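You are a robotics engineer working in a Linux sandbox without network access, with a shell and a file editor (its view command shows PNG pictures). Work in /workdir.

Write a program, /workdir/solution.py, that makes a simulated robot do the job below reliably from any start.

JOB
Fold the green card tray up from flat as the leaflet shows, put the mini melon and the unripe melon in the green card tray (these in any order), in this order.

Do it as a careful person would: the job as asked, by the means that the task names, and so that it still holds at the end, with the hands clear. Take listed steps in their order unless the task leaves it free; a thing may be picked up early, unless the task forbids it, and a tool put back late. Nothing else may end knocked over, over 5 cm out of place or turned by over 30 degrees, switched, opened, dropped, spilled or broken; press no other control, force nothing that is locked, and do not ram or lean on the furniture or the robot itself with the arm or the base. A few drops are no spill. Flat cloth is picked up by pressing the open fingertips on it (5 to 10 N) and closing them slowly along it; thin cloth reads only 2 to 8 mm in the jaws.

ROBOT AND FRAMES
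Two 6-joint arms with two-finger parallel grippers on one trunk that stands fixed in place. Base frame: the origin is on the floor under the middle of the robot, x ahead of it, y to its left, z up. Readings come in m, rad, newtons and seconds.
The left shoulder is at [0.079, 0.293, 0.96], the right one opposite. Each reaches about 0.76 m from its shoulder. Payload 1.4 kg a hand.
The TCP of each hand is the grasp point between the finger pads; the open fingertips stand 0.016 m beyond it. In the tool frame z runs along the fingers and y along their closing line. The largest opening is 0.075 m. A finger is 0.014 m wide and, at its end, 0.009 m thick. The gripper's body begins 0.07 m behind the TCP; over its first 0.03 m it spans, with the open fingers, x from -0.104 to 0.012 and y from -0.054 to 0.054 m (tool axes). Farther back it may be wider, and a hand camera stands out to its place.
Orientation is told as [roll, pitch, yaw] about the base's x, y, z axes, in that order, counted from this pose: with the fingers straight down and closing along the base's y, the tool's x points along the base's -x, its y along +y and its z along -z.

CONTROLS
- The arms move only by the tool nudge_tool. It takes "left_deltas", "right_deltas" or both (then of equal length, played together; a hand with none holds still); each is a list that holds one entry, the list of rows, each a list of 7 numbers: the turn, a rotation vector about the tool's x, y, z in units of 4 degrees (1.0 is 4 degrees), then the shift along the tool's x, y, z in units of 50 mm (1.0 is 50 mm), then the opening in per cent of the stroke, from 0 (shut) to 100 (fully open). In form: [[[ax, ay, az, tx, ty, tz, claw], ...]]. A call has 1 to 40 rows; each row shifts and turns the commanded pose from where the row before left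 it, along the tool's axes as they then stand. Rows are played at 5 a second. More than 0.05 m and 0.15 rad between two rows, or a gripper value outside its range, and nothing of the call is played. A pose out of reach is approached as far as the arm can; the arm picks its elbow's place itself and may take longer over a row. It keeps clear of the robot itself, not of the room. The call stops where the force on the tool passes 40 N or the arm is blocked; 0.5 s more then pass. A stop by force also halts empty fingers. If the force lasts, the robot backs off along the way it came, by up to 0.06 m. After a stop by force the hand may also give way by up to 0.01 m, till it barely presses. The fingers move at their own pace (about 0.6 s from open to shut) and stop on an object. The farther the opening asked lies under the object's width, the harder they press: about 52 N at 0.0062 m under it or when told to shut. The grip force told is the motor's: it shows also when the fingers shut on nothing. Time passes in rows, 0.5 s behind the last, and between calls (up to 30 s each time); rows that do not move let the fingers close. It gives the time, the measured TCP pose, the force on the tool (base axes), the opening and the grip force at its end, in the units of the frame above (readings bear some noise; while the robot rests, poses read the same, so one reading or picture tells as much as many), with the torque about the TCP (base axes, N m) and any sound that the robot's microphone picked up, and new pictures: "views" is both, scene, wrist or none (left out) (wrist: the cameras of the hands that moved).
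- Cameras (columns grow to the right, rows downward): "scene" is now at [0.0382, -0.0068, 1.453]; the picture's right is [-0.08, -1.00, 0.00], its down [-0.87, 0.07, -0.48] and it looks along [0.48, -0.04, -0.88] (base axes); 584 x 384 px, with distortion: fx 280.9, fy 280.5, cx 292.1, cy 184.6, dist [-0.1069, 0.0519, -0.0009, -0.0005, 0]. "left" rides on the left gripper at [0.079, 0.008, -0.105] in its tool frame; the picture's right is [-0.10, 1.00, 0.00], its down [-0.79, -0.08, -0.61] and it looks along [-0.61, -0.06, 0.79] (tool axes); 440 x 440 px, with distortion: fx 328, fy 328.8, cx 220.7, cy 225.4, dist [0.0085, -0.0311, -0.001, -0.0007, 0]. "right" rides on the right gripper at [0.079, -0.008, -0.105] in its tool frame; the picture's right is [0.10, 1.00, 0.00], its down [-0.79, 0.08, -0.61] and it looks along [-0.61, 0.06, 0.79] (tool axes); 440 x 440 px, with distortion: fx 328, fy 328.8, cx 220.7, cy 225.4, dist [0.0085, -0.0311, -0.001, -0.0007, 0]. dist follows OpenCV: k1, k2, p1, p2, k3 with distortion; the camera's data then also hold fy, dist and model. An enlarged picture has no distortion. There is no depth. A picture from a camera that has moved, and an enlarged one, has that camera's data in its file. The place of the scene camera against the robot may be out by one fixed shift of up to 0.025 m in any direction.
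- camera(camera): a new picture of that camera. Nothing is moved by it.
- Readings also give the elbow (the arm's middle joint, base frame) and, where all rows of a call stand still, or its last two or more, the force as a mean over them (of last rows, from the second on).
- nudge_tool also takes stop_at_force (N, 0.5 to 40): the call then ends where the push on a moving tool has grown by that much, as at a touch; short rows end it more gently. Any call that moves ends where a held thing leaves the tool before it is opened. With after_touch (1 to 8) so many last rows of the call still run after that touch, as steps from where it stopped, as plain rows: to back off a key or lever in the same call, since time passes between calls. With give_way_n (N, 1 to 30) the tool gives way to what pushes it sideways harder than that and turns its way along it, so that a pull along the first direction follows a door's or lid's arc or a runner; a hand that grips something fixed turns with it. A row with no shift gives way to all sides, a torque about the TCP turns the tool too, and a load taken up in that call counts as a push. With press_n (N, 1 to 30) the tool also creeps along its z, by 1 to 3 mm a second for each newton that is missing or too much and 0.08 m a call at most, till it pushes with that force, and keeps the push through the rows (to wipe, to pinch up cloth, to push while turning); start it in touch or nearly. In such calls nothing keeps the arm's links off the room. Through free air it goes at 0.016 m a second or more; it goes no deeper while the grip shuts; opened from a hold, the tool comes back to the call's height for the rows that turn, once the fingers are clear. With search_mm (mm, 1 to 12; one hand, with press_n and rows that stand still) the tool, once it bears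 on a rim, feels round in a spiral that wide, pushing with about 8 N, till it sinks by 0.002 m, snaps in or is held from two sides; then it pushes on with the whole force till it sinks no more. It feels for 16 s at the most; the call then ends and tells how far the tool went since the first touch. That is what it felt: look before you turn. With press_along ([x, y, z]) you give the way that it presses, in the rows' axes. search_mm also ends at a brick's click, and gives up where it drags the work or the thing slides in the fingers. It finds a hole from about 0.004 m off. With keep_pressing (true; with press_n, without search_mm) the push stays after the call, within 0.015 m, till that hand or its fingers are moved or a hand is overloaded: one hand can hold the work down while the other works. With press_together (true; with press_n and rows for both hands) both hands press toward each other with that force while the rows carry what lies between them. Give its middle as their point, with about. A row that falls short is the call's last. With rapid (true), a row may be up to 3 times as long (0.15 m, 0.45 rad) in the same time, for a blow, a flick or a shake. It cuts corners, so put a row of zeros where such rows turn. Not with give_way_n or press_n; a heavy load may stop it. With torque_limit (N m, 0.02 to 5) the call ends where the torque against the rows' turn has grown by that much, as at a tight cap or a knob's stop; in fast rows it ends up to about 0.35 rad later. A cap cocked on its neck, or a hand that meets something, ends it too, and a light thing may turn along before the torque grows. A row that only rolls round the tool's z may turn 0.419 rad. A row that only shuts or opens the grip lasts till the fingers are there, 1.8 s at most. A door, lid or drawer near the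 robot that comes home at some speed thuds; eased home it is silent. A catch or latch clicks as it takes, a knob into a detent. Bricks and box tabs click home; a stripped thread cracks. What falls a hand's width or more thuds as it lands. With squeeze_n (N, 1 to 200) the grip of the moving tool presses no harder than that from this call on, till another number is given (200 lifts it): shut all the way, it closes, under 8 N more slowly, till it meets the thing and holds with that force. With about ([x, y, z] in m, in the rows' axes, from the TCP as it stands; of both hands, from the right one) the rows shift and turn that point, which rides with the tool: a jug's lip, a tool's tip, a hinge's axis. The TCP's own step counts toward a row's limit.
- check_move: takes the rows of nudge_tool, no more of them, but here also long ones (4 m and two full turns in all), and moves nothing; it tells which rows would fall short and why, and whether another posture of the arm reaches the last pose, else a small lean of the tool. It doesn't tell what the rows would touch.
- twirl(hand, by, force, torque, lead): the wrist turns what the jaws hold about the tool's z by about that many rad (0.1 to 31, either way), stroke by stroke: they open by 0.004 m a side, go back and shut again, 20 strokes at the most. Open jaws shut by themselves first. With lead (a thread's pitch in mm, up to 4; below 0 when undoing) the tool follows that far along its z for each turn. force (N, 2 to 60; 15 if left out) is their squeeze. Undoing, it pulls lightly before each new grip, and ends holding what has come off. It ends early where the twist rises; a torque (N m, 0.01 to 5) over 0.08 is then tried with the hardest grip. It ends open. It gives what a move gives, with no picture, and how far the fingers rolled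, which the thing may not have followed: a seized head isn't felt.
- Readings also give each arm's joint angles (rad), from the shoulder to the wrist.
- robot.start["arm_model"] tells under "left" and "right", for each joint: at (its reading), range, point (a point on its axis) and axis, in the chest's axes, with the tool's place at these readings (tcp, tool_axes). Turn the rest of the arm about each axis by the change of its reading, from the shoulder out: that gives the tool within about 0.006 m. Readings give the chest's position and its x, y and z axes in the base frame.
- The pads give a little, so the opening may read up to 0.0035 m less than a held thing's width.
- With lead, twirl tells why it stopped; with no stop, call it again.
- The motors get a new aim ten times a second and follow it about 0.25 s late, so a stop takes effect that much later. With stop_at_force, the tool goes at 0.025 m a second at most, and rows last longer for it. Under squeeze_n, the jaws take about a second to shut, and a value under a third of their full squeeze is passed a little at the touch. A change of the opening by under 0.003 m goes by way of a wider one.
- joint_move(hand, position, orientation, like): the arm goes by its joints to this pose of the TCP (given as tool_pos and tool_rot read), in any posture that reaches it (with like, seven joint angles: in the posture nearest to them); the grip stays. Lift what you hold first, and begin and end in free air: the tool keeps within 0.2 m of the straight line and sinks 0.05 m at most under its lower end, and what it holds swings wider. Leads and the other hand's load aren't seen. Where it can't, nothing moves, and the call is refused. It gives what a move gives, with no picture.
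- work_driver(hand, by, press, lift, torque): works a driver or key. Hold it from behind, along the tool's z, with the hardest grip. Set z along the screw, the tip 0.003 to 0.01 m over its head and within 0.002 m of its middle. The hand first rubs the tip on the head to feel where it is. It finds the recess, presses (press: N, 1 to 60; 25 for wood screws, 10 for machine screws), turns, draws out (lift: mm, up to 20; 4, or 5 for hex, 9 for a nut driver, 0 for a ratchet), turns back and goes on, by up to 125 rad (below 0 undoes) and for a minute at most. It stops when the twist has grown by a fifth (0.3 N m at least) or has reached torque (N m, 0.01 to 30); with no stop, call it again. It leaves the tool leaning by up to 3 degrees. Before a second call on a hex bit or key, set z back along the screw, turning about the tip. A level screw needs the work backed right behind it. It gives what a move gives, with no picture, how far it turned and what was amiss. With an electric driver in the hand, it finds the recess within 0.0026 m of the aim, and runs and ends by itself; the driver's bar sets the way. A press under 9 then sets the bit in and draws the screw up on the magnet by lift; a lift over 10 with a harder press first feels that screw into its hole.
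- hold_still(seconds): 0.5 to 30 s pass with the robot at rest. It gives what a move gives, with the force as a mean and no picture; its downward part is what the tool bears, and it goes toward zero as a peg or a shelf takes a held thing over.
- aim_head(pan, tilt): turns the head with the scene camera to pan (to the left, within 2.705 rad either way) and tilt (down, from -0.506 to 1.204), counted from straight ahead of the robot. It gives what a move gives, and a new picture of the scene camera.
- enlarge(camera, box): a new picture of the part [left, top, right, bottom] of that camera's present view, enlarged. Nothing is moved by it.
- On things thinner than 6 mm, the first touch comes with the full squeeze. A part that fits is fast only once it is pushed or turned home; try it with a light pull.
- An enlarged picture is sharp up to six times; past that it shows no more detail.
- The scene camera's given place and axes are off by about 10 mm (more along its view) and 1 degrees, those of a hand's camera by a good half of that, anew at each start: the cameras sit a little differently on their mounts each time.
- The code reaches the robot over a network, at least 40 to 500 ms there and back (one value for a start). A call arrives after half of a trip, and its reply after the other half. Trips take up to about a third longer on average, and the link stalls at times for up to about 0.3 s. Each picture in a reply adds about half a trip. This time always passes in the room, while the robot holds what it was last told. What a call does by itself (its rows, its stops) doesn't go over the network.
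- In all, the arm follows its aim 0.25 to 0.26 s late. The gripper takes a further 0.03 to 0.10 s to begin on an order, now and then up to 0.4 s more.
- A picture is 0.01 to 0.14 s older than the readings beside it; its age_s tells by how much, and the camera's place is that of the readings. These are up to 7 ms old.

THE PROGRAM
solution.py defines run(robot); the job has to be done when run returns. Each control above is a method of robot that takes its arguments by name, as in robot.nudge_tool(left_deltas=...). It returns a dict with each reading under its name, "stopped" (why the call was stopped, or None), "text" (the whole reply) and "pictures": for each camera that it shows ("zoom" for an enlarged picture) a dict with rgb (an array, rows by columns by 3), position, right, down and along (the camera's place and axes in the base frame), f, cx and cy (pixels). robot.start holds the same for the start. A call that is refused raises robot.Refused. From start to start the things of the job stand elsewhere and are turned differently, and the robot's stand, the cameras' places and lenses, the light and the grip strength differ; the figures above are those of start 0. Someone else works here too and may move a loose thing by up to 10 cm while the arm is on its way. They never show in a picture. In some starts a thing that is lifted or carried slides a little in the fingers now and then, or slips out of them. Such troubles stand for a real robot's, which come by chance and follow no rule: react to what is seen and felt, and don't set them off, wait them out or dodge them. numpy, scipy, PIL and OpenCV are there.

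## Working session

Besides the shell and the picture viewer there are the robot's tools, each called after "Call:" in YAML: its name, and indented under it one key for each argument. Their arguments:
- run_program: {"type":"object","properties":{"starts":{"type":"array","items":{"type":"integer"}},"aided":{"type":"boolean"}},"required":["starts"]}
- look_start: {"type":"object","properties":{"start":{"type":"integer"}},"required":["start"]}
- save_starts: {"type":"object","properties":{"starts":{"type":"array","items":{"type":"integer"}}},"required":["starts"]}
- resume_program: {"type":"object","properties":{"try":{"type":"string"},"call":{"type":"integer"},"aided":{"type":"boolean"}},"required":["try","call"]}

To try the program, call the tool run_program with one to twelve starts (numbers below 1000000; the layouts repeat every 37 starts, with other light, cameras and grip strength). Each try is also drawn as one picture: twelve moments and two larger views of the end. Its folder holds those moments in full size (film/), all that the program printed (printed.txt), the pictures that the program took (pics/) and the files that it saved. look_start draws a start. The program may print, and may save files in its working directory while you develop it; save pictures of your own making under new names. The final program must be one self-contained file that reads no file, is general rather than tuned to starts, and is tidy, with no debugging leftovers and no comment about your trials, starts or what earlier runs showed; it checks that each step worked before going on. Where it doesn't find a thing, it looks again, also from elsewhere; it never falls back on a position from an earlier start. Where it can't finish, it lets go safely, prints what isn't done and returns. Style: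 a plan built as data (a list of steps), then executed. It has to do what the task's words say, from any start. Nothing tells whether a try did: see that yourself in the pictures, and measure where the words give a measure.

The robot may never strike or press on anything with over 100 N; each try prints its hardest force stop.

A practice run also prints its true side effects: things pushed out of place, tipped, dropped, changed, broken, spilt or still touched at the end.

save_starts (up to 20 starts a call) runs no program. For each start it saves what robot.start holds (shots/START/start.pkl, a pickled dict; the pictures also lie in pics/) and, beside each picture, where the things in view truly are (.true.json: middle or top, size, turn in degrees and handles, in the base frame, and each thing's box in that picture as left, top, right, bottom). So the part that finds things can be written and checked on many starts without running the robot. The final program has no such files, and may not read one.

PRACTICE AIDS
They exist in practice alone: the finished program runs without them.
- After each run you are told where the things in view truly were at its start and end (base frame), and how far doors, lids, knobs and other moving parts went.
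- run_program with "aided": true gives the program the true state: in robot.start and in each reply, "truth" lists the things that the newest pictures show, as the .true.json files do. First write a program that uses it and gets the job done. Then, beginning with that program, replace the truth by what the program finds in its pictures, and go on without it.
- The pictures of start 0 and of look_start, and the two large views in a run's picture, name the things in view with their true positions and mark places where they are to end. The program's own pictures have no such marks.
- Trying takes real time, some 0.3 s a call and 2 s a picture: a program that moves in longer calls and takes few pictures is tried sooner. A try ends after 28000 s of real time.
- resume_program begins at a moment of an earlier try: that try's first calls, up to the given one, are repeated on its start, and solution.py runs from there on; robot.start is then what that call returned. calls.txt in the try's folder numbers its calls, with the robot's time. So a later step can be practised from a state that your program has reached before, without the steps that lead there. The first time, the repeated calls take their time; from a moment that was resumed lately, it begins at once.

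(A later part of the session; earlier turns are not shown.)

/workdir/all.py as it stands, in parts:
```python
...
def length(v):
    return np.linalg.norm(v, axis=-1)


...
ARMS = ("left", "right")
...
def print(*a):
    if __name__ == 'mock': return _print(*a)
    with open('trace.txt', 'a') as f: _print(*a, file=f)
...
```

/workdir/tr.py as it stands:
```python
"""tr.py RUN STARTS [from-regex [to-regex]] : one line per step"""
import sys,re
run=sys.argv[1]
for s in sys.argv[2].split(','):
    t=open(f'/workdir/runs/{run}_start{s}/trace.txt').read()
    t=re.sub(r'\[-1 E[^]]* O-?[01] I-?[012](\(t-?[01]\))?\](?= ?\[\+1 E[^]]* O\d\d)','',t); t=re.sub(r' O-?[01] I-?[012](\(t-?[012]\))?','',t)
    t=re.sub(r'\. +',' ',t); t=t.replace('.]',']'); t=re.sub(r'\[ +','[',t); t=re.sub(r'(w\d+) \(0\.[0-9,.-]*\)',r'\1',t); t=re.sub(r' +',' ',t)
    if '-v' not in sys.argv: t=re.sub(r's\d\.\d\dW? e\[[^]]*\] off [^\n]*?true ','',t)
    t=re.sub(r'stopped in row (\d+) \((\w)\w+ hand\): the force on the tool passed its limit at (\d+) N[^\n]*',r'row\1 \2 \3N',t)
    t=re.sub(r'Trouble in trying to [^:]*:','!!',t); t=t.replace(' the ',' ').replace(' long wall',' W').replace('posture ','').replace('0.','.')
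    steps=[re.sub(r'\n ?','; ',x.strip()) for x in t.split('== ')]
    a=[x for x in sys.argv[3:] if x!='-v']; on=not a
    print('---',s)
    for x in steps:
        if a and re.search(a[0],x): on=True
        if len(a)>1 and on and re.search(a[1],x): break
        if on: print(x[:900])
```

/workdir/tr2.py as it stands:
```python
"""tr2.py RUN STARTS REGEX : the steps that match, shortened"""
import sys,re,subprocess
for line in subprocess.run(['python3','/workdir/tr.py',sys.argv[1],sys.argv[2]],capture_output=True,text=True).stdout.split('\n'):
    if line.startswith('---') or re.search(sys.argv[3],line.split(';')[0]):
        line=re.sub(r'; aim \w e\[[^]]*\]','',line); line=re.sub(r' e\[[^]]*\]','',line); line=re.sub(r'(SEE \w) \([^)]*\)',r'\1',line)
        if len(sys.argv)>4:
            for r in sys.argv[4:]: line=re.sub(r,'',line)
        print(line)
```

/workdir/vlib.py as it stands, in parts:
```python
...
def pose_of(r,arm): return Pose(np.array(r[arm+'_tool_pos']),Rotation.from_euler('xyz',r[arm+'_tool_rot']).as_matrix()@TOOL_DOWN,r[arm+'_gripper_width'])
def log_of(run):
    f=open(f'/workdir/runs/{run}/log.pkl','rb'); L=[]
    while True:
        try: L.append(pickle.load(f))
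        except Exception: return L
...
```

```bash
cd /workdir && for s in 0 1 2 4 8 11 16 29; do echo "--- $s"; grep -E '^(survey|leaflet)' runs/050_start$s/trace.txt | cut -c1-160; grep -E '^   (SEE|aim)' runs/050_start$s/trace.txt | sed -E 's/^ +(SEE|aim) (.).* (s[0-9]\.[0-9]+W?) e(\[[^]]*\]) off ([^t]*)true e(\[[^]]*\])/\1\2 \3 \5/' | tr -s ' ' | sed 's/s0\././; s/aim/a/; s/SEE/S/' | tr '\n' '|' ; echo; done
```

```text
--- 0
survey (0.288,0.054,-44) W0,-3  share 0.90 8mm  scene [-5. 10. -7.  6. 14. -6.] mounts {'l': 3, 'r': 3}
leaflet [0.526 0.271] 51 [ 0.006 -0.001]
al .85 8mm |Sl .90W 9mm |ar .95 4mm |al .89 9mm |Sl .88 9mm |al .90 9mm |ar .84 8mm |Sr .89 10mm |ar .89 9mm |Sr .91 5mm W+-4 |ar .86 7mm |al .88 7mm |Sl .71 5mm E++-28 |al .92 3mm |Sl .86W 3mm |ar .88 4mm |al .71 4mm |Sl .88 4mm |ar .88 4mm |al .88 4mm |Sl .88 5mm |al .88 5mm |Sl .89 5mm |al .87 4mm |ar .87 5mm |Sr .87 4mm |al .84 5mm |Sl .48W 16mm W--12 |al .90 4mm |ar .86 5mm |Sr .87 5mm |ar .87 6mm |Sr .88 5mm |ar .88 6mm |Sl .63 6mm W+-5 |al .89 6mm |ar .84 5mm |Sr .86 5mm |ar .87 6mm |Sr .86 7mm |ar .84 6mm |Sr .89 6mm |al .89 6mm |ar .78 5mm |Sl .79 5mm O++35 I++53 |al .82 4mm |ar .88 4mm |Sl .81 5mm O++24 I++36 |al .89 4mm |ar .80 5mm |Sr .80 2mm E+-+7 O+-4 |al .58W 4mm |ar .87 4mm |Sr .77 5mm O+-27 I++95 |
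--- 1
survey (0.438,0.162,-92) W0,-1  share 0.92 9mm  scene [ -2. -14.  10.  -0.  -7. -14.] mounts {'l': 3, 'r': 3}
leaflet [0.634 0.162] 4 False
ar .87 9mm |al .95 9mm |Sl .95 8mm |al .94 8mm |Sl .93W 9mm |ar .93 9mm |al .94 9mm |Sl .93W 8mm |al .94 8mm |Sl .94W 9mm |al .94 9mm |ar .95 9mm |Sr .95 8mm |al .94 8mm |ar .95 8mm |Sr .88 8mm |al .90 8mm |Sl .89W 9mm |ar .66 10mm |al .91 8mm |Sl .73 7mm |al .90 7mm |Sl .91W 8mm |ar .91 8mm |al .93 8mm |Sl .92 7mm |ar .92 8mm |al .91 7mm |Sl .92 7mm |al .67 7mm |ar .91 7mm |Sr .87 6mm |al .89 7mm |Sl .46W 26mm W--16 |al .80 9mm |ar .92 9mm |Sr .91 8mm |ar .93 9mm |Sr .89 9mm |ar .94 8mm |Sr .93 7mm |ar .91 7mm |Sr .91 7mm |ar .91 7mm |Sr .91 8mm |ar .89 8mm |Sr .86 8mm |ar .92 8mm |Sr .68 8mm E+-+6 E+++7 O++12 I++78 |al .64 8mm |ar .79 8mm |Sr .91 8mm |al .92 8mm |ar .95 8mm |Sr .91 8mm W+-4 E--+5 E-++8 E++-8 O++7 |al .89 8mm |ar .92 9mm |Sr .90 6mm E+--6 O++6 |
--- 2
survey (0.432,0.109,-55) W1,-2  share 0.93 12mm  scene [-23. -15. -13.   5.  -4.  20.] mounts {'l': 3, 'r': 3}
leaflet [0.497 0.353] 50 [-0.001  0.004]
al .91 11mm |Sl .91W 10mm |ar .92 10mm |al .92 10mm |Sl .93 12mm W+-4 |al .92 12mm |ar .91 12mm |Sr .91 11mm |ar .92 10mm |Sr .94 10mm W+-4 |ar .93 12mm |al .92 11mm |Sl .93 11mm |al .91 11mm |Sl .91W 10mm |ar .92 11mm |al .92 10mm |Sl .81 9mm |ar .75 11mm |al .71 10mm |Sl .90 10mm |al .89 10mm |Sl .93 10mm |al .92 10mm |ar .91 10mm |Sr .91 9mm |al .88 9mm |Sl .87W 10mm |al .89 10mm |ar .89 10mm |Sr .88 10mm |ar .89 10mm |Sr .88 8mm |ar .90 10mm |Sr .88 10mm |ar .85 10mm |Sr .86 10mm |ar .88 10mm |Sr .89 10mm |al .87 9mm |ar .72 10mm |Sr .94 12mm E+-+8 I+-35 |ar .86 8mm |al .87 8mm |Sl .87 8mm |ar .92 12mm |al .86 11mm |Sl .90 10mm |al .87 10mm |Sl .94 8mm E-++4 |ar .82 8mm I++18 |ar .92 12mm |al .81 10mm I+-18 |ar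 .74 10mm |ar .92 10mm |
--- 4
survey (0.302,0.090,-47) W0,-3  share 0.90 9mm  scene [ -6.  -1.  -3.  -5. -15.  10.] mounts {'l': 3, 'r': 3}
leaflet [0.563 0.253] 45 [ 0.002 -0.001]
ar .89 9mm |al .93 9mm |Sl .91 9mm |al .89 7mm |Sl .91W 8mm |al .90 8mm |ar .92 7mm |Sr .91 7mm |al .91 8mm |ar .89 7mm |Sr .92 8mm |ar .66 8mm |al .90 8mm |Sl .74 8mm W+-16 E+++8 |al .74 7mm W++47 |Sl .21W 33mm W++47 |ar .89 6mm |al .89 7mm |Sl .90 7mm |ar .90 6mm |al .90 6mm |Sl .92 6mm |al .92 6mm |ar .79 6mm |Sr .79 3mm W-+4 |al .85 6mm |ar .87 6mm |Sr .84 5mm |ar .84 5mm |Sr .77 6mm |ar .90 8mm |Sr .87 7mm |ar .88 7mm |Sr .84 7mm |ar .87 6mm |Sr .85 6mm |ar .87 6mm |Sr .85 6mm |ar .85 6mm |Sr .86 6mm |ar .86 5mm |Sr .77 7mm E+++13 O++21 I++27 |ar .92 6mm |Sl .82 7mm O++37 I++130 |al .88 6mm |ar .89 7mm |Sl .78 7mm O++46 I++120 |al .88 6mm |ar .91 6mm |Sl .86 5mm |al .87 6mm |ar .89 6mm |Sl .78 6mm O++36 I++120 |
--- 8
survey (0.505,0.194,-97) W2,-2  share 0.90 3mm  scene [-27.  18. -13. -10. -14.  -5.] mounts {'l': 3, 'r': 3}
leaflet [0.752 0.322] 5 False
al .89 4mm |Sl .88W 4mm |ar .90 4mm |al .91 5mm |Sl .91W 3mm |al .83 4mm |Sl .89W 4mm |ar .90 4mm |al .92 5mm |Sl .86W 5mm |ar .93 5mm |al .92 8mm |Sl .87W 5mm |ar .90 6mm W+-4 |al .92 7mm |Sl .89 7mm |ar .87 3mm |al .89 7mm |Sl .81W 7mm |al .91 7mm |ar .91 6mm |Sr .93 5mm |ar .86 6mm |Sr .90 7mm E--+12 |ar .86 6mm |al .81 6mm |Sl .84 5mm |al .86 5mm |Sl .89W 4mm |ar .80 3mm |al .80 4mm |Sl .88 4mm |ar .95 3mm |al .92 3mm |Sl .94 5mm |al .93 5mm |ar .91 4mm |Sr .93 4mm |al .87 5mm |Sl .90W 4mm |al .84 4mm |ar .85 4mm |Sr .84 3mm |ar .83 4mm |Sr .83 4mm |ar .85 4mm |Sr .85 3mm |ar .82 3mm |Sr .86 3mm |ar .86 3mm |Sr .83 4mm E+-+6 I+-12 |al .88 4mm |ar .79 3mm |Sr .83 3mm O++6 |Sl .87 4mm |Sl .86 4mm |Sl .87 4mm |
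--- 11
survey (0.401,0.090,-31) W1,-2 [-1 E2,-1 O-1 I0(t0)] [+1 E1,0 O-1 I2] share 0.92 10mm  scene [-13. -11. -33.  14.   1. -25.] mounts {'l': 3, 'r': 3}
leaflet [0.501 0.344] 47 [-0.017  0.017]
ar .92 10mm |al .92 11mm |Sl .89 11mm W+-6 |al .90 11mm |Sl .91W 12mm |al .90 12mm |ar .91 12mm |Sr .93 12mm |al .92 11mm |ar .93 12mm |Sr .91 12mm |ar .69 12mm |al .91 11mm |Sl .80 12mm E+++53 |al .91 11mm |Sl .84W 10mm |ar .82 10mm |al .84 10mm |Sl .87 8mm |ar .84 8mm |al .84 8mm |Sl .87 11mm |al .90 10mm |ar .91 11mm |Sr .92 12mm |al .83 11mm |Sl .76W 10mm W--13 |al .90 10mm |ar .83 10mm |Sr .89 10mm |ar .89 10mm |Sr .76 14mm W++5 |ar .86 11mm |Sr .87 10mm |al .89 8mm |Sl .79W 11mm |al .86 10mm |ar .88 11mm |Sr .87 11mm |ar .85 11mm |Sr .89 11mm |al .70 11mm |ar .87 11mm |Sr .67 15mm W++5 O++43 I++84 |ar .87 12mm |Sr .72 14mm W++5 E+++7 O+-5 I++9 |al .54W 11mm |ar .85 13mm |Sr .81 14mm E+-+7 O++5 |ar .86 9mm |al .89 10mm |Sl .89 10mm |ar .87 10mm |al .74 9mm |Sl .68 9mm |al .71 8mm |Sl .63 11mm E--+4 E-++6 |ar .89 10mm |al .58W 12mm |Sl .64 11mm |ar .80 11mm |ar .88 10mm |al .87 11mm |al .87 11mm |al .91 11mm |al .87 11mm |al .87 11mm |al .87 11mm |
--- 16
survey (0.323,0.055,-63) W1,-3 [+1 E0,-1 O-1 I-2(t-0)] share 0.91 8mm  scene [-11.  -2.  -7.  -6.  -8.  -4.] mounts {'l': 3, 'r': 3}
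leaflet [0.426 0.402] 47 [-0.003  0.001]
ar .89 9mm |al .84 10mm |Sl .90 10mm W++5 |al .88 10mm |Sl .87W 9mm |al .85 9mm |ar .88 11mm |Sr .87W 13mm E++-4 |al .80 10mm |Sl .82W 10mm |al .79 10mm |ar .93 10mm |Sr .88W 11mm |al .86 11mm |Sl .91W 11mm |al .87 10mm |ar .92 11mm |Sr .92W 10mm |Sl .93 10mm W-+4 |al .92 10mm |Sl .83W 11mm |al .87 9mm |ar .90 11mm |Sr .89W 11mm |al .86 12mm |ar .92 9mm |Sr .92W 12mm |al .83 12mm |Sl .84W 10mm |al .86 11mm |ar .90 10mm |Sr .91W 11mm |al .83 11mm |ar .75 12mm |Sr .91 9mm |ar .88 9mm |al .88 10mm |Sl .92 10mm |al .89 11mm |Sl .92W 10mm |ar .92 10mm |al .91 9mm |Sl .90W 10mm |al .92 10mm |Sl .92W 11mm |ar .92 11mm |al .91 10mm |Sl .90W 10mm |al .92 10mm |ar .92 10mm |Sr .93 11mm |ar .90 10mm |al .92 11mm |Sl .94 12mm |al .93 10mm |Sl .91W 10mm |ar .92 8mm |al .89 9mm |Sl .91 9mm |al .91 9mm |Sl .92W 10mm |ar .92 10mm |al .92 10mm |Sl .92 9mm |al .91 9mm |ar .93 8mm |Sr .90 8mm |al .89 9mm |ar .88 8mm |Sr .90 9mm |ar .85 8mm |Sr .83 8mm |ar .85 8mm |Sr .83 7mm |ar .91 9mm |Sr .90 10mm |ar .91 10mm |Sr .90 10mm |ar .87 10mm |Sr .86 10mm |ar .82 9mm |Sr .91 10mm |al .92 10mm |ar .91 9mm |Sr .64 10mm E+++4 I+-13 |ar .84 9mm |al .87 11mm |Sl .87 10mm |ar .87 9mm |al .87 9mm |Sl .87 9mm |al .88 8mm |Sl .74 9mm E--+5 E-++12 I--9 |ar .88 9mm |ar .93 8mm |al .83 9mm |al .90 9mm |
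--- 29
survey (0.414,0.114,-31) W1,-2  share 0.93 9mm  scene [ -3.   4.  -3.   2. -22.   4.] mounts {'l': 3, 'r': 3}
leaflet [0.501 0.333] 62 [-0.001  0.009]
ar .90 8mm |al .94 9mm |Sl .93 9mm |al .91 9mm |Sl .91W 8mm |al .92 8mm |ar .92 7mm |Sr .93 8mm |al .91 8mm |ar .93 8mm |Sr .88 7mm |al .79 8mm |Sl .90W 7mm |ar .93 7mm |al .90 7mm |Sl .89 7mm |al .88 6mm |Sl .71W 7mm |ar .80 5mm |al .79 5mm |Sl .76 7mm |ar .80 4mm |al .82 5mm |Sl .89 7mm |al .90 8mm |ar .75 7mm |Sr .91 6mm |al .90 7mm |ar .89 7mm |Sr .83 11mm W++5 |ar .71 8mm |Sr .74 6mm |ar .84 6mm |Sr .79 7mm |ar .73 5mm |Sr .79 7mm |ar .71 5mm |Sr .72 5mm |ar .70 5mm |Sr .74 5mm |ar .75 5mm |Sr .83 5mm O+-13 I++23 |ar .85 6mm |Sr .75 6mm E+++7 |ar .82 4mm |al .85 5mm |Sl .87 5mm |ar .85 5mm |al .77 5mm |Sl .84 6mm |al .83 5mm |Sl .90 5mm I--82 |ar .91 5mm |al .81 5mm |Sl .80 6mm |ar .82 5mm |ar .85 6mm |ar .81 5mm |ar .89 4mm |
```

```bash
cd /workdir && python3 tr2.py 050 2,8,11,16,29 'roll|seat' | cut -c1-900; cat vlib.py | head -60; ls -la runs/05*/log.pkl runs/049*/log.pkl 2>/dev/null
```

```text
--- 2
#326 694s roll inner wall of right end over; hold [-80 -0] r at [201 -5 86] z(.00,.00) x-90; pushed r [117 -6 26] F[-1 2 5] w29 W88,91 [+1 E92,92 O90 I154(t99)]; pinched r [123 -5 28] F[-2 2 1] w9 W88,91 [-1 E92,94 O-2 I-2(t-1)] [+1 E90,90 O90 I179(t70)]; pressed r [123 -6 26] F[-0 3 17] w9 W88,91 [-1 E92,94 O-2 I-2(t-1)] [+1 E90,90 O90 I179(t69)]; HEARD click, click; pressed r [123 -8 24] F[-0 3 20] w9 W88,91 [-1 E92,94 O-2 I-2(t-1)] [+1 E90,90 O90 I180(t81)]; SEE r W88,91 [+1 E90,90 O90 I179(t81)]
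#405 834s roll inner wall of left end over; hold [83 -1] l at [-201 2 75] z(.00,.00) x-90; pushed l [-108 -1 23] F[0 -1 4] w31 W88,91 [-1 E90,91 O89 I153(t98)] [+1 E90,90 O90 I179(t81)]; pinched l [-116 -1 24] F[3 6 7] w8 W88,91 [-1 E90,90 O90 I180(t70)] [+1 E90,90 O90 I179(t81)]; HEARD click, click; pressed l [-118 -1 21] F[2 4 19] w9 W88,91 [-1 E90,90 O90 I180(t80)] [+1 E90,90 O90 I179(t81)]; SEE l W88,91 [-1 E90,90 O90 I179(t80)] [+1 E90,90 O90 I179(t81)]
--- 8
#410 874s roll inner wall of right end over; hold [-40 -2] r at [197 2 78] z(-.10,-.00) x-90; pushed r [105 0 25] F[1 0 6] w31 W90,91 [+1 E92,93 O89 I151(t98)]; pinched r [115 0 24] F[-0 -4 2] w9 W90,91 [+1 E90,90 O90 I178(t70)]; pressed r [116 -1 22] F[-2 5 16] w10 W90,91 [+1 E90,90 O90 I178(t70)]; pressed r [116 -1 21] F[-0 -1 19] w10 W90,91 [+1 E90,90 O90 I178(t70)]; pressed r [116 -2 20] F[1 -1 24] w10 W90,91 [+1 E90,90 O90 I179(t70)]; SEE r W90,91 [+1 E90,90 O90 I179(t69)]
#432 908s seat tabs of right end; hold [-81 -0] r at [117 1 40] z(.00,.00) x-90; pushed r [107 0 23] F[-3 6 -1] w29 W90,91 [+1 E90,90 O90 I159(t69)]; pinched r [115 0 24] F[-3 4 -1] w8 W90,91 [+1 E90,90 O90 I180(t69)]; pressed r [115 -0 21] F[-3 5 10] w8 W90,91 [+1 E90,90 O90 I180(t69)]; pressed r [115 -0 20] F[2 -3 13] w8 W90,91 [+1 E90,90 O90 I180(t69)]; pressed r [116 -0 20] F[0 -1 18] w8 W90,91 [+1 E90,90 O90 I180(t69)]; SEE r W90,91 [+1 E90,89 O52 I117(t53)]
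#463 956s roll inner wall of right end over; !! arms cannot reach that part of tray; SEE l W90,91 [+1 E90,89 O52 I117(t53)]
#473 979s roll inner wall of right end over; !! arms cannot reach that part of tray; SEE l W90,91 [+1 E90,89 O52 I117(t53)]
#478 990s roll inner wall of right end over; !! arms cannot reach that part of tray; SEE l W90,91 [+1 E90,89 O52 I117(t53)]; Stopped: could not roll inner wall of right end over Not done: close right end; close left end; put melons in tray.
--- 11
#401 715s roll inner wall of right end over; hold [-81 -2] r at [196 -0 78] z(.00,.00) x-90; pushed r [106 -3 32] F[2 -3 20] w34 W90,91 [+1 E92,90 O89 I149(t98)]; pinched r [110 -2 33] F[-2 4 16] w8 W90,91 [+1 E90,90 O90 I180(t71)]; HEARD click, click; pressed r [110 -2 24] F[0 2 18] w9 W90,91 [+1 E90,90 O90 I180(t83)]; SEE r W90,91 [+1 E90,90 O90 I179(t82)]
#479 830s roll inner wall of left end over; hold [83 -1] l at [-196 -3 87] z(.00,.00) x-90; pushed l [-114 -5 26] F[-1 1 5] w30 W90,91 [-1 E94,94 O90 I149(t99)] [+1 E90,90 O90 I179(t82)]; pinched l [-122 -3 25] F[3 4 0] w9 W90,91 [-1 E90,90 O90 I180(t71)] [+1 E90,90 O90 I179(t82)]; pressed l [-122 -4 23] F[0 0 20] w9 W90,91 [-1 E90,90 O90 I180(t71)] [+1 E90,90 O90 I179(t82)]; pressed l [-123 -5 22] F[-0 -1 27] w9 W90,91 [-1 E90,90 O90 I180(t72)] [+1 E90,90 O90 I179(t82)]; pressed l [-123 -8 18] F[-0 -1 30] w9 W90,91 [-1 E90,90 O90 I180(t73)] [+1 E90,90 O90 I179(t82)]; SEE l W90,91 [-1 E90,90 O90 I179(t75)] [+1 E90,90 O90 I179(t82)]
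#501 859s seat tabs of left end; hold [80 -1] l at [-127 -0 40] z(.00,.00) x-90; pushed l [-117 -1 23] F[-0 1 -1] w31 W90,91 [-1 E90,90 O90 I179(t77)] [+1 E90,90 O90 I179(t82)]; pinched l [-128 -1 25] F[0 1 0] w8 W90,91 [-1 E90,90 O90 I180(t78)] [+1 E90,90 O90 I179(t82)]; pressed l [-128 -1 22] F[1 2 14] w9 W90,91 [-1 E90,90 O90 I180(t79)] [+1 E90,90 O90 I179(t82)]; HEARD click, click; pressed l [-128 -1 21] F[-0 -1 20] w9 W90,91 [-1 E90,90 O90 I180(t80)] [+1 E90,90 O90 I179(t82)]; SEE l W90,91 [-1 E90,90 O90 I179(t80)] [+1 E90,90 O90 I179(t82)]
--- 16
#652 1418s roll inner wall of right end over; hold [-81 -1] r at [201 -1 82] z(.00,.00) x-90; pushed r [109 2 26] F[-1 -0 4] w31 W86,86 [+1 E90,91 O90 I152(t95)]; pinched r [120 0 27] F[-3 2 1] w8 W84,84 [+1 E90,90 O90 I180(t70)]; pressed r [121 0 23] F[0 1 16] w9 W84,84 [+1 E90,90 O90 I180(t75)]; HEARD click, click; pressed r [120 -1 22] F[1 -1 20] w9 W84,84 [+1 E90,90 O90 I180(t80)]; SEE r W84,84 [+1 E90,90 O90 I179(t80)]
#729 1546s roll inner wall of left end over; hold [81 -1] l at [-197 4 87] z(.00,.00) x-91; pushed l [-107 2 25] F[1 1 4] w31 W85,85 [-1 E92,92 O90 I151(t88)] [+1 E90,90 O90 I179(t80)]; pinched l [-114 2 26] F[1 4 2] w8 W85,85 [-1 E90,90 O90 I180(t69)] [+1 E90,90 O90 I179(t80)]; pressed l [-117 2 23] F[1 1 17] w9 W85,85 [-1 E90,90 O90 I180(t76)] [+1 E90,90 O90 I179(t80)]; HEARD click, click; pressed l [-117 1 21] F[0 2 22] w9 W85,85 [-1 E90,90 O90 I180(t81)] [+1 E90,90 O90 I179(t80)]; SEE l W85,85 [-1 E90,90 O90 I179(t80)] [+1 E90,90 O90 I179(t80)]
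--- 29
#357 886s roll inner wall of right end over; hold [-80 1] r at [200 4 87] z(.00,.00) x-90; pushed r [103 4 29] F[-0 -1 4] w31 W88,91 [+1 E90,94 O90 I150(t98)]; pinched r [112 2 30] F[-4 2 3] w8 W88,91 [+1 E90,90 O90 I180(t72)]; HEARD click, click; pressed r [113 2 27] F[-3 5 15] w9 W88,91 [+1 E90,90 O90 I180(t80)]; SEE r W88,91 [+1 E90,90 O90 I179(t80)]
#424 1020s roll inner wall of left end over; hold [81 -0] l at [-198 2 86] z(.00,.00) x-90; pushed l [-106 1 24] F[1 0 4] w32 W88,91 [-1 E90,91 O90 I151(t99)] [+1 E90,90 O90 I179(t80)]; pinched l [-115 2 26] F[1 0 2] w8 W88,91 [-1 E90,90 O90 I180(t70)] [+1 E90,90 O90 I179(t80)]; pressed l [-114 1 24] F[1 -0 24] w8 W88,91 [-1 E90,90 O90 I180(t70)] [+1 E90,90 O90 I179(t80)]; pressed l [-115 -1 22] F[1 0 29] w8 W88,91 [-1 E90,90 O90 I180(t70)] [+1 E90,90 O90 I179(t80)]; pressed l [-116 -3 19] F[1 1 30] w8 W88,91 [-1 E90,90 O90 I180(t71)] [+1 E90,90 O90 I179(t80)]; SEE l W88,91 [-1 E90,90 O90 I179(t70)] [+1 E90,90 O90 I179(t80)]
#446 1060s seat tabs of left end; hold [81 -0] l at [-117 3 38] z(.00,.00) x-90; pushed l [-108 4 22] F[-1 -2 -1] w28 W88,91 [-1 E90,90 O90 I160(t72)] [+1 E90,90 O90 I179(t80)]; pinched l [-114 3 25] F[2 2 -0] w8 W88,91 [-1 E90,90 O90 I180(t67)] [+1 E90,90 O90 I179(t80)]; pressed l [-114 4 19] F[-1 -1 14] w9 W88,91 [-1 E90,90 O90 I180(t69)] [+1 E90,90 O90 I179(t80)]; HEARD click, click; pressed l [-114 4 18] F[1 2 19] w9 W88,91 [-1 E90,90 O90 I180(t80)] [+1 E90,90 O90 I179(t80)]; SEE l W88,91 [-1 E90,90 O90 I179(t79)] [+1 E90,90 O90 I179(t80)]
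import sys, glob, json, pickle, time, types
src=''.join(open(f).read() for f in sorted(glob.glob('/workdir/src/*.py')))+open('/workdir/dev.py').read()
G={'__name__':'mock'}; sys.modules['mock']=types.ModuleType('mock'); exec(compile(src,'all.py','exec'),G); open('/workdir/all.py','w').write(src)
globals().update({k:v for k,v in G.items() if not k.startswith('__') and k!='print'})
def load(path):
    j=json.load(open(path[:-4]+'.json')); j['rgb']=cv2.imread(path)[...,::-1].copy(); return j
def things(n): return {t['name'].replace('green card tray ',''):t for c in('scene','left','right') for t in json.load(open(f'/workdir/shots/{n}/pics/000_{c}.true.json'))['things']}
def start(n): return pickle.load(open(f'/workdir/shots/{n}/start.pkl','rb'))
def picture_of(view):
    g=view.ratios[...,2]; r=g-view.ratios[...,0]; b=r-view.ratios[...,1]
    return np.clip(np.exp(np.dstack([b,g,r]))-6,0,255).astype('u1')
def overlay(view,tray,scale=1,text=''):
    im=cv2.resize(picture_of(view),None,fx=scale,fy=scale)
    ch,px,nr,sc=MODEL.borders(tray,view); off,hid=border_offsets(view,px,nr,sc,.006)
    for p,o,h in zip(px,off,hid):
        c=(0,255,255) if abs(o)<.0015 else (255,128,0) if h else (0,0,255)
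        cv2.circle(im,tuple((((p+.5)*scale-.5)*8).astype(int)),10,c,-1,cv2.LINE_AA,3)
    cv2.putText(im,text,(4,16),0,.5,(255,255,255),1); return im
def montage(ims,cols,out='/workdir/v/a.png'):
    H=max(i.shape[0] for i in ims); W=max(i.shape[1] for i in ims); ims=[np.pad(i,((0,H-i.shape[0]),(0,W-i.shape[1]),(0,0))) for i in ims]
    ims+=[ims[0]*0]*(-len(ims)%cols); cv2.imwrite(out,np.vstack([np.hstack(ims[i:i+cols]) for i in range(0,len(ims),cols)]))
def pose_of(r,arm): return Pose(np.array(r[arm+'_tool_pos']),Rotation.from_euler('xyz',r[arm+'_tool_rot']).as_matrix()@TOOL_DOWN,r[arm+'_gripper_width'])
def log_of(run):
    f=open(f'/workdir/runs/{run}/log.pkl','rb'); L=[]
    while True:
        try: L.append(pickle.load(f))
        except Exception: return L
def decode(p): return {**p,'rgb':cv2.imdecode(np.frombuffer(p['rgb'],'u1'),1)}
def shots_of(run,L=None):
    """call number -> (camera, picture, reply)"""
    return {it[1]:(it[3]['camera'],it[5],it[4]) for it in L or log_of(run) if it[0]=='call' and it[5]}
def show(run,ns,cols=4,scale=1):
    S=shots_of(run); ims=[]
    for n in ns:
        im=cv2.resize(decode(S[n][1])['rgb'][...,::-1],None,fx=scale,fy=scale,interpolation=cv2.INTER_AREA).copy(); cv2.putText(im,f'{n} {S[n][0]}',(4,16),0,.5,(255,255,255),1); ims.append(im)
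    return ims
def balls_of(r): return np.vstack([arm_balls(a,np.delete(r[a+'_joint angles'],2),r[a+'_gripper_width']) for a in ARMS])
def scene_view(n):
    st=start(n); T=things(n); true=tray_from_truth(T); pic=st['pictures']['scene']; v=View.of(pic,colour_cast(pic),(.02,.02))
    t=locate_tray(true,[v],(.06,.06,.1)); e=np.r_[true.x-t.x,true.y-t.y,0,0,0,0]
    _,e,_=refine(true,np.full(13,1e-5),[v],e[None],[.03,.02,.012,.008,.005,.003]); return v.moved(e[0])
-rw-r--r-- 1 agent agent 15005028 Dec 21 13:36 runs/049_start0/log.pkl
-rw-r--r-- 1 agent agent 12640829 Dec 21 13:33 runs/049_start1/log.pkl
-rw-r--r-- 1 agent agent 37259501 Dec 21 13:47 runs/049_start11/log.pkl
-rw-r--r-- 1 agent agent 32061485 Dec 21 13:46 runs/049_start16/log.pkl
-rw-r--r-- 1 agent agent 14172660 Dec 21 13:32 runs/049_start19/log.pkl
-rw-r--r-- 1 agent agent 11737517 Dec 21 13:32 runs/049_start29/log.pkl
-rw-r--r-- 1 agent agent 40152358 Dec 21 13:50 runs/049_start3/log.pkl
-rw-r--r-- 1 agent agent 32700989 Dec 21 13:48 runs/049_start34/log.pkl
-rw-r--r-- 1 agent agent 20106250 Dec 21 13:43 runs/049_start5/log.pkl
-rw-r--r-- 1 agent agent 15820013 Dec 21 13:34 runs/049_start6/log.pkl
-rw-r--r-- 1 agent agent 37525790 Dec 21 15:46 runs/050_start0/log.pkl
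-rw-r--r-- 1 agent agent 39273292 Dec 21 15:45 runs/050_start1/log.pkl
-rw-r--r-- 1 agent agent 38719680 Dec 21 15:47 runs/050_start2/log.pkl
-rw-r--r-- 1 agent agent 33460017 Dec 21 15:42 runs/050_start4/log.pkl
```

```bash
cd /workdir && python3 tr2.py 050 1,8,16 'drag' | cut -c1-260 | head -50; for s in 1 8 16; do grep -E 'drag|SEE' runs/050_start$s/trace.txt | grep -A1 drag | grep -v '^--' | sed -E 's/ W.*//; s/ +/ /g' | tr '\n' ' ' | sed 's/==/\n/g'; echo; done
```

```text
--- 1
#47 drag to (.469,.188,-91) W; SEE l W0,13
#64 drag SWING .095 (.398,.158,-46) W; hold [94 -3] l at [-96 -1 -1] z(.13,.05) x-68; SEE l W0,13
#87 drag to (.450,.155,-70) W; SEE l W0,13
#153 drag to (.386,.097,-80) W; SEE l W92,13 [-1 E-30,0] [+1 E-30,0]
#199 drag to (.407,.102,-85) W; SEE l W92,75 [-1 E-30,0] [+1 E-30,0]
#281 drag to (.372,.073,-94) W; SEE l W92,68 [-1 E93,93] [+1 E96,0]
--- 8
#23 drag to (.546,.064,-97) W; SEE l W0,0
#36 drag SWING .095 (.478,.053,-52) W; hold [93 -1] l at [-99 3 4] z(.13,.05) x-23; SEE l W0,0
#59 drag to (.544,.083,-80) W; SEE l W0,0
#74 drag SWING .095 (.486,.051,-38) W; hold [93 -1] l at [-94 1 1] z(.07,.18) x-66; SEE l W0,0
#97 drag to (.515,.079,-64) W
#97 drag SWING .095 (.481,.057,-39) W; hold [97 -1] l at [-95 2 -1] z(.14,.03) x-77; SEE l W0,0
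#145 drag to (.495,.074,-53) W
#145 drag SWING .095 (.471,.042,-28) W; hold [94 -0] l at [-95 2 -1] z(.14,.03) x-77; SEE l W0,14
#246 drag to (.422,.062,-83) W; SEE l W90,91 [-1 E-21,-28] [+1 E-19,-28]
#330 drag to (.425,.064,-91) W; SEE l W90,80 [-1 E94,96] [+1 E96,-27]
--- 16
#47 drag to (.299,.034,-63) W; SEE l W0,14
#64 drag SWING -.095 (.347,.087,-18) W; hold [-94 -2] r at [96 1 1] z(-.10,.24) x-115; SEE r W0,11 [+1 E0,4]
#86 drag to (.288,.097,-55) W; SEE l W0,12
#100 drag SWING -.095 (.326,.109,-30) W; hold [-95 -1] r at [96 -1 1] z(-.16,.10) x-166; SEE r W0,12
#122 drag to (.300,.109,-55) W; SEE l W0,12
#136 drag SWING -.095 (.331,.135,-34) W; hold [-93 -2] r at [96 -0 2] z(-.16,.10) x-166; SEE r W0,12
#166 drag to (.279,.076,-67) W; SEE l W0,12
#179 drag SWING -.095 (.341,.134,-26) W; hold [-94 0] r at [95 1 3] z(-.22,.19) x-155; STOP #194 row18 r 40N; SEE r W0,12
#202 drag to (.300,.095,-68) W
#202 drag SWING -.095 (.344,.137,-23) W; hold [-95 1] r at [96 1 3] z(-.22,.19) x-156; SEE r W0,8
#225 drag to (.280,.089,-58) W; SEE l W0,9
#239 drag SWING -.095 (.317,.117,-34) W; hold [-95 -1] r at [98 -0 1] z(-.03,.14) x-123; SEE r W0,8
#316 drag to (.350,.181,-56) W; SEE l W14,21
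#333 drag SWING .095 (.293,.125,-42) W; hold [93 -1] l at [-101 -0 -2] z(-.19,-.30) x-32; SEE l W14,21
#356 drag to (.344,.172,-61) W; SEE l W14,21
#371 drag SWING .095 (.316,.148,-35) W; hold [93 -1] l at [-100 -0 -3] z(-.07,-.28) x-31; STOP #386 row17 l 40N; SEE l W14,21
#449 drag to (.370,.085,-97) W; SEE l W84,79 [+1 E1,-22]

 #47 drag to (0.469,0.188,-91)  SEE l (0.466,0.185,-91) 
 #64 drag SWING 0.095 (0.398,0.158,-46)  SEE l (0.420,0.185,-70) 
 #87 drag to (0.450,0.155,-70)  SEE l (0.447,0.158,-70) 
 #153 drag to (0.386,0.097,-80)  SEE l (0.385,0.099,-78) 
 #199 drag to (0.407,0.102,-85)  SEE l (0.402,0.102,-84) 
 #281 drag to (0.372,0.073,-94)  SEE l (0.375,0.076,-91) 

 #23 drag to (0.546,0.064,-97)  SEE l (0.548,0.072,-97) 
 #36 drag SWING 0.095 (0.478,0.053,-52)  SEE l (0.513,0.074,-80) 
 #59 drag to (0.544,0.083,-80)  SEE l (0.549,0.087,-83) 
 #74 drag SWING 0.095 (0.486,0.051,-38)  SEE l (0.513,0.083,-64) 
 #97 drag to (0.515,0.079,-64) 
 #97 drag SWING 0.095 (0.481,0.057,-39)  SEE l (0.499,0.072,-54) 
 #145 drag to (0.495,0.074,-53) 
 #145 drag SWING 0.095 (0.471,0.042,-28)  SEE l (0.482,0.063,-43) 
 #246 drag to (0.422,0.062,-83)  SEE l (0.426,0.063,-81) 
 #330 drag to (0.425,0.064,-91)  SEE l (0.428,0.067,-89) 

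 #47 drag to (0.299,0.034,-63)  SEE l (0.300,0.032,-63) 
 #64 drag SWING -0.095 (0.347,0.087,-18)  SEE r (0.316,0.037,-55) 
 #86 drag to (0.288,0.097,-55)  SEE l (0.298,0.079,-55) 
 #100 drag SWING -0.095 (0.326,0.109,-30)  SEE r (0.298,0.079,-55) 
 #122 drag to (0.300,0.109,-55)  SEE l (0.301,0.107,-59) 
 #136 drag SWING -0.095 (0.331,0.135,-34)  SEE r (0.329,0.129,-67) 
 #166 drag to (0.279,0.076,-67)  SEE l (0.287,0.086,-71) 
 #179 drag SWING -0.095 (0.341,0.134,-26)  SEE r (0.292,0.086,-68) 
 #202 drag to (0.300,0.095,-68) 
 #202 drag SWING -0.095 (0.344,0.137,-23)  SEE r (0.309,0.088,-58) 
 #225 drag to (0.280,0.089,-58)  SEE l (0.287,0.089,-59) 
 #239 drag SWING -0.095 (0.317,0.117,-34)  SEE r (0.292,0.090,-57) 
 #316 drag to (0.350,0.181,-56)  SEE l (0.326,0.149,-67) 
 #333 drag SWING 0.095 (0.293,0.125,-42)  SEE l (0.313,0.145,-61) 
 #356 drag to (0.344,0.172,-61)  SEE l (0.346,0.176,-60) 
 #371 drag SWING 0.095 (0.316,0.148,-35)  SEE l (0.343,0.174,-58) 
 #449 drag to (0.370,0.085,-97)  SEE l (0.366,0.097,-95) 
```

```bash
cd /workdir && cat > t11.py <<'E'
from vlib import *
run,a,b=sys.argv[1],int(sys.argv[2]),int(sys.argv[3])
for it in log_of(run):
    if it[0]=='call' and a<=it[1]<=b and not it[5]:
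        k,r=it[3],it[4]; arm=next((n[:-7] for n in k if n.endswith('_deltas')),k.get('hand','left'))
        rows=np.array(k.get(arm+'_deltas',[[[0]*7]])[0])
        print(it[1],it[2][:5],arm[0],len(rows),f"len {length(rows[:,3:6]).sum()*50:.0f}",{n:v for n,v in k.items() if n in('press_n','squeeze_n')},f"{r['clock']:.1f}",*[f"{x[0]} {(pose_of(r,x).tip*1e3).round()} F{np.round(r[x+'_wrist_force'])} w{r[x+'_gripper_width']*1e3:.1f} g{r[x+'_finger_force']:.0f}" for x in ARMS],r['heard'])
E
python3 t11.py 050_start1 64 100; python3 t11.py 050_start2 338 350;  python3 t11.py 050_start2 416 428
```

```text
65 nudge l 11 len 324 {} 160.7 l [ 322.  410. 1067.] F[2. 0. 2.] w74.3 g0 r [ 342. -287. 1069.] F[ 1. -0.  0.] w75.2 g0 
66 nudge r 14 len 457 {} 164.2 l [ 322.  410. 1067.] F[2. 0. 3.] w74.3 g0 r [476.  97. 901.] F[6. 5. 0.] w75.2 g0 
69 nudge r 2 len 0 {} 166.6 l [ 321.  410. 1067.] F[2. 2. 1.] w74.3 g0 r [477.  99. 904.] F[-6. -4. -2.] w0.1 g39 
70 nudge r 6 len 142 {} 168.4 l [ 321.  410. 1067.] F[1. 0. 1.] w74.3 g0 r [464.  90. 762.] F[ 5.  4. -2.] w0.1 g40 
71 nudge r 3 len 18 {} 169.7 l [ 321.  410. 1067.] F[1. 0. 0.] w74.3 g0 r [464.  91. 748.] F[2. 1. 5.] w0.1 g40 
72 nudge r 5 len 0 {'press_n': 12.0} 171.3 l [ 321.  410. 1067.] F[2. 0. 0.] w74.3 g0 r [462.  92. 746.] F[-4. -6. 12.] w0.1 g40 
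73 nudge l 10 len 269 {} 173.9 l [466. 281. 895.] F[-5. -1. -0.] w74.3 g0 r [462.  92. 746.] F[ 2. -3. 13.] w0.1 g40 
76 nudge l 2 len 0 {} 176.3 l [468. 280. 895.] F[1. 1. 1.] w0.0 g41 r [462.  92. 746.] F[ 2. -3. 13.] w0.1 g40 
77 nudge l 6 len 138 {} 178.1 l [467. 282. 757.] F[-0. -0.  2.] w0.0 g41 r [462.  92. 746.] F[ 1. -2. 12.] w0.1 g40 
78 nudge l 3 len 18 {} 179.3 l [466. 281. 742.] F[-1.  0.  6.] w0.0 g41 r [462.  92. 746.] F[ 2. -3. 14.] w0.1 g40 
79 nudge l 23 len 173 {'press_n': 6} 184.5 l [335. 221. 742.] F[3. 3. 7.] w0.0 g41 r [459.  97. 746.] F[-5. -5. 12.] w0.1 g40 
80 nudge l 4 len 60 {} 186.0 l [333. 219. 795.] F[-1.  1. -3.] w0.0 g41 r [459.  97. 745.] F[-2. -4. 14.] w0.1 g40 
81 joint l 1 len 0 {} 186.8 l [333. 220. 795.] F[ 1.  0. -0.] w0.0 g40 r [459.  97. 745.] F[-2. -3. 14.] w0.1 g40 
82 nudge l 4 len 101 {} 188.2 l [333. 219. 893.] F[ 1.  0. -1.] w0.0 g41 r [459.  97. 745.] F[-3. -3. 15.] w0.1 g40 
86 nudge l 8 len 264 {} 191.8 l [ 321.  410. 1067.] F[-0. -0. -2.] w75.1 g0 r [459.  97. 745.] F[-2. -3. 15.] w0.1 g40 
87 nudge r 8 len 100 {} 194.1 l [ 321.  410. 1067.] F[-1.  0. -0.] w75.1 g0 r [459. 100. 830.] F[-2. -3. -1.] w0.1 g39 
88 joint r 1 len 0 {} 214.1 l [ 321.  411. 1067.] F[ 0.  0. -0.] w75.1 g0 r [459. 100. 829.] F[-3. -2. -0.] w0.1 g40 
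89 nudge r 16 len 493 {} 217.9 l [ 321.  411. 1067.] F[-0.  0.  1.] w75.1 g0 r [ 343. -285. 1068.] F[3. 0. 2.] w75.3 g0 
90 nudge l 9 len 314 {} 220.4 l [419. 185. 895.] F[0. 0. 2.] w75.1 g0 r [ 343. -285. 1068.] F[2. 0. 3.] w75.3 g0 
93 nudge l 2 len 0 {} 222.8 l [419. 185. 894.] F[-4.  1. -1.] w0.0 g36 r [ 343. -285. 1068.] F[3. 1. 2.] w75.3 g0 
94 nudge l 6 len 136 {} 224.6 l [423. 185. 759.] F[1. 0. 1.] w0.0 g36 r [ 343. -285. 1068.] F[2. 1. 1.] w75.3 g0 
95 nudge l 3 len 18 {} 225.8 l [423. 184. 743.] F[2. 0. 4.] w0.0 g36 r [ 343. -285. 1068.] F[2. 1. 2.] w75.3 g0 
96 nudge l 13 len 66 {'press_n': 6} 229.0 l [456. 148. 743.] F[-6.  4.  8.] w0.0 g36 r [ 343. -285. 1068.] F[2. 1. 2.] w75.3 g0 
97 nudge l 4 len 58 {} 230.4 l [455. 149. 789.] F[ 1. -1. -2.] w0.0 g36 r [ 343. -285. 1068.] F[0. 1. 0.] w75.3 g0 
98 joint l 1 len 0 {} 231.2 l [455. 149. 788.] F[ 4. -1. -2.] w0.0 g35 r [ 343. -285. 1068.] F[2. 0. 1.] w75.3 g0 
99 nudge l 3 len 116 {} 232.5 l [463. 146. 903.] F[-1.  1. -1.] w0.0 g36 r [ 343. -285. 1068.] F[1. 1. 0.] w75.3 g0 
340 nudge r 2 len 0 {} 719.9 l [389. 198. 744.] F[-2. -1. 17.] w0.0 g42 r [376. -99. 904.] F[1. 0. 0.] w18.4 g0 
341 nudge r 3 len 82 {} 721.3 l [389. 198. 744.] F[-3. -1. 17.] w0.0 g42 r [ 373. -115.  828.] F[-1. -0.  2.] w18.4 g0 
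342 nudge r 31 len 201 {'squeeze_n': 200} 728.8 l [389. 198. 744.] F[-2. -1. 18.] w0.0 g42 r [376.   1. 766.] F[2. 1. 5.] w29.4 g2 
344 nudge l 3 len 20 {} 730.6 l [390. 198. 757.] F[ 0.  0. -1.] w0.0 g42 r [376.   2. 766.] F[-1. -2.  3.] w31.2 g2 
345 nudge r 5 len 12 {'squeeze_n': 200} 732.4 l [390. 198. 757.] F[-0. -0. -2.] w0.0 g42 r [377.  -4. 768.] F[2. 2. 1.] w8.6 g54 
347 nudge r 8 len 11 {'squeeze_n': 14} 735.2 l [390. 198. 757.] F[ 0.  0. -1.] w0.0 g41 r [376.  -5. 766.] F[ 3.  0. 17.] w9.2 g16 
349 nudge r 6 len 4 {'squeeze_n': 14} 737.7 l [390. 198. 757.] F[ 1. -0. -1.] w0.0 g41 r [375.  -5. 764.] F[ 3.  0. 20.] w9.1 g16 click, click
417 nudge l 8 len 11 {'squeeze_n': 14} 857.9 l [401. 242. 761.] F[ 4. -2. 19.] w9.2 g16 r [388.  42. 750.] F[ 0.  1. -2.] w0.0 g42 click, click
419 nudge l 4 len 8 {'squeeze_n': 200} 859.9 l [399. 242. 759.] F[ 3. -0. -2.] w35.2 g0 r [388.  42. 750.] F[ 1.  2. -1.] w0.0 g41 
420 nudge l 5 len 70 {} 861.7 l [401. 242. 828.] F[ 0.  0. -2.] w35.2 g0 r [388.  42. 750.] F[-0.  1. -1.] w0.0 g42 
421 nudge l 3 len 72 {} 863.1 l [401. 242. 900.] F[-0.  0. -2.] w35.2 g0 r [388.  42. 750.] F[ 0.  1. -2.] w0.0 g41 
424 nudge l 7 len 256 {} 867.4 l [ 320.  411. 1066.] F[1. 1. 0.] w74.9 g0 r [388.  42. 750.] F[ 0.  1. -0.] w0.0 g42 
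425 joint r 1 len 0 {} 868.4 l [ 319.  411. 1066.] F[ 1.  0. -1.] w74.9 g0 r [388.  42. 750.] F[-0.  2. -1.] w0.0 g42 
426 nudge r 21 len 553 {} 873.4 l [ 320.  411. 1066.] F[0. 0. 0.] w74.9 g0 r [ 345. -285. 1068.] F[2. 1. 2.] w74.9 g0 
428 nudge r 13 len 334 {} 880.4 l [ 319.  411. 1066.] F[ 0.  0. -1.] w74.9 g0 r [ 573. -215.  853.] F[-8. -1. -2.] w74.9 g0 
```

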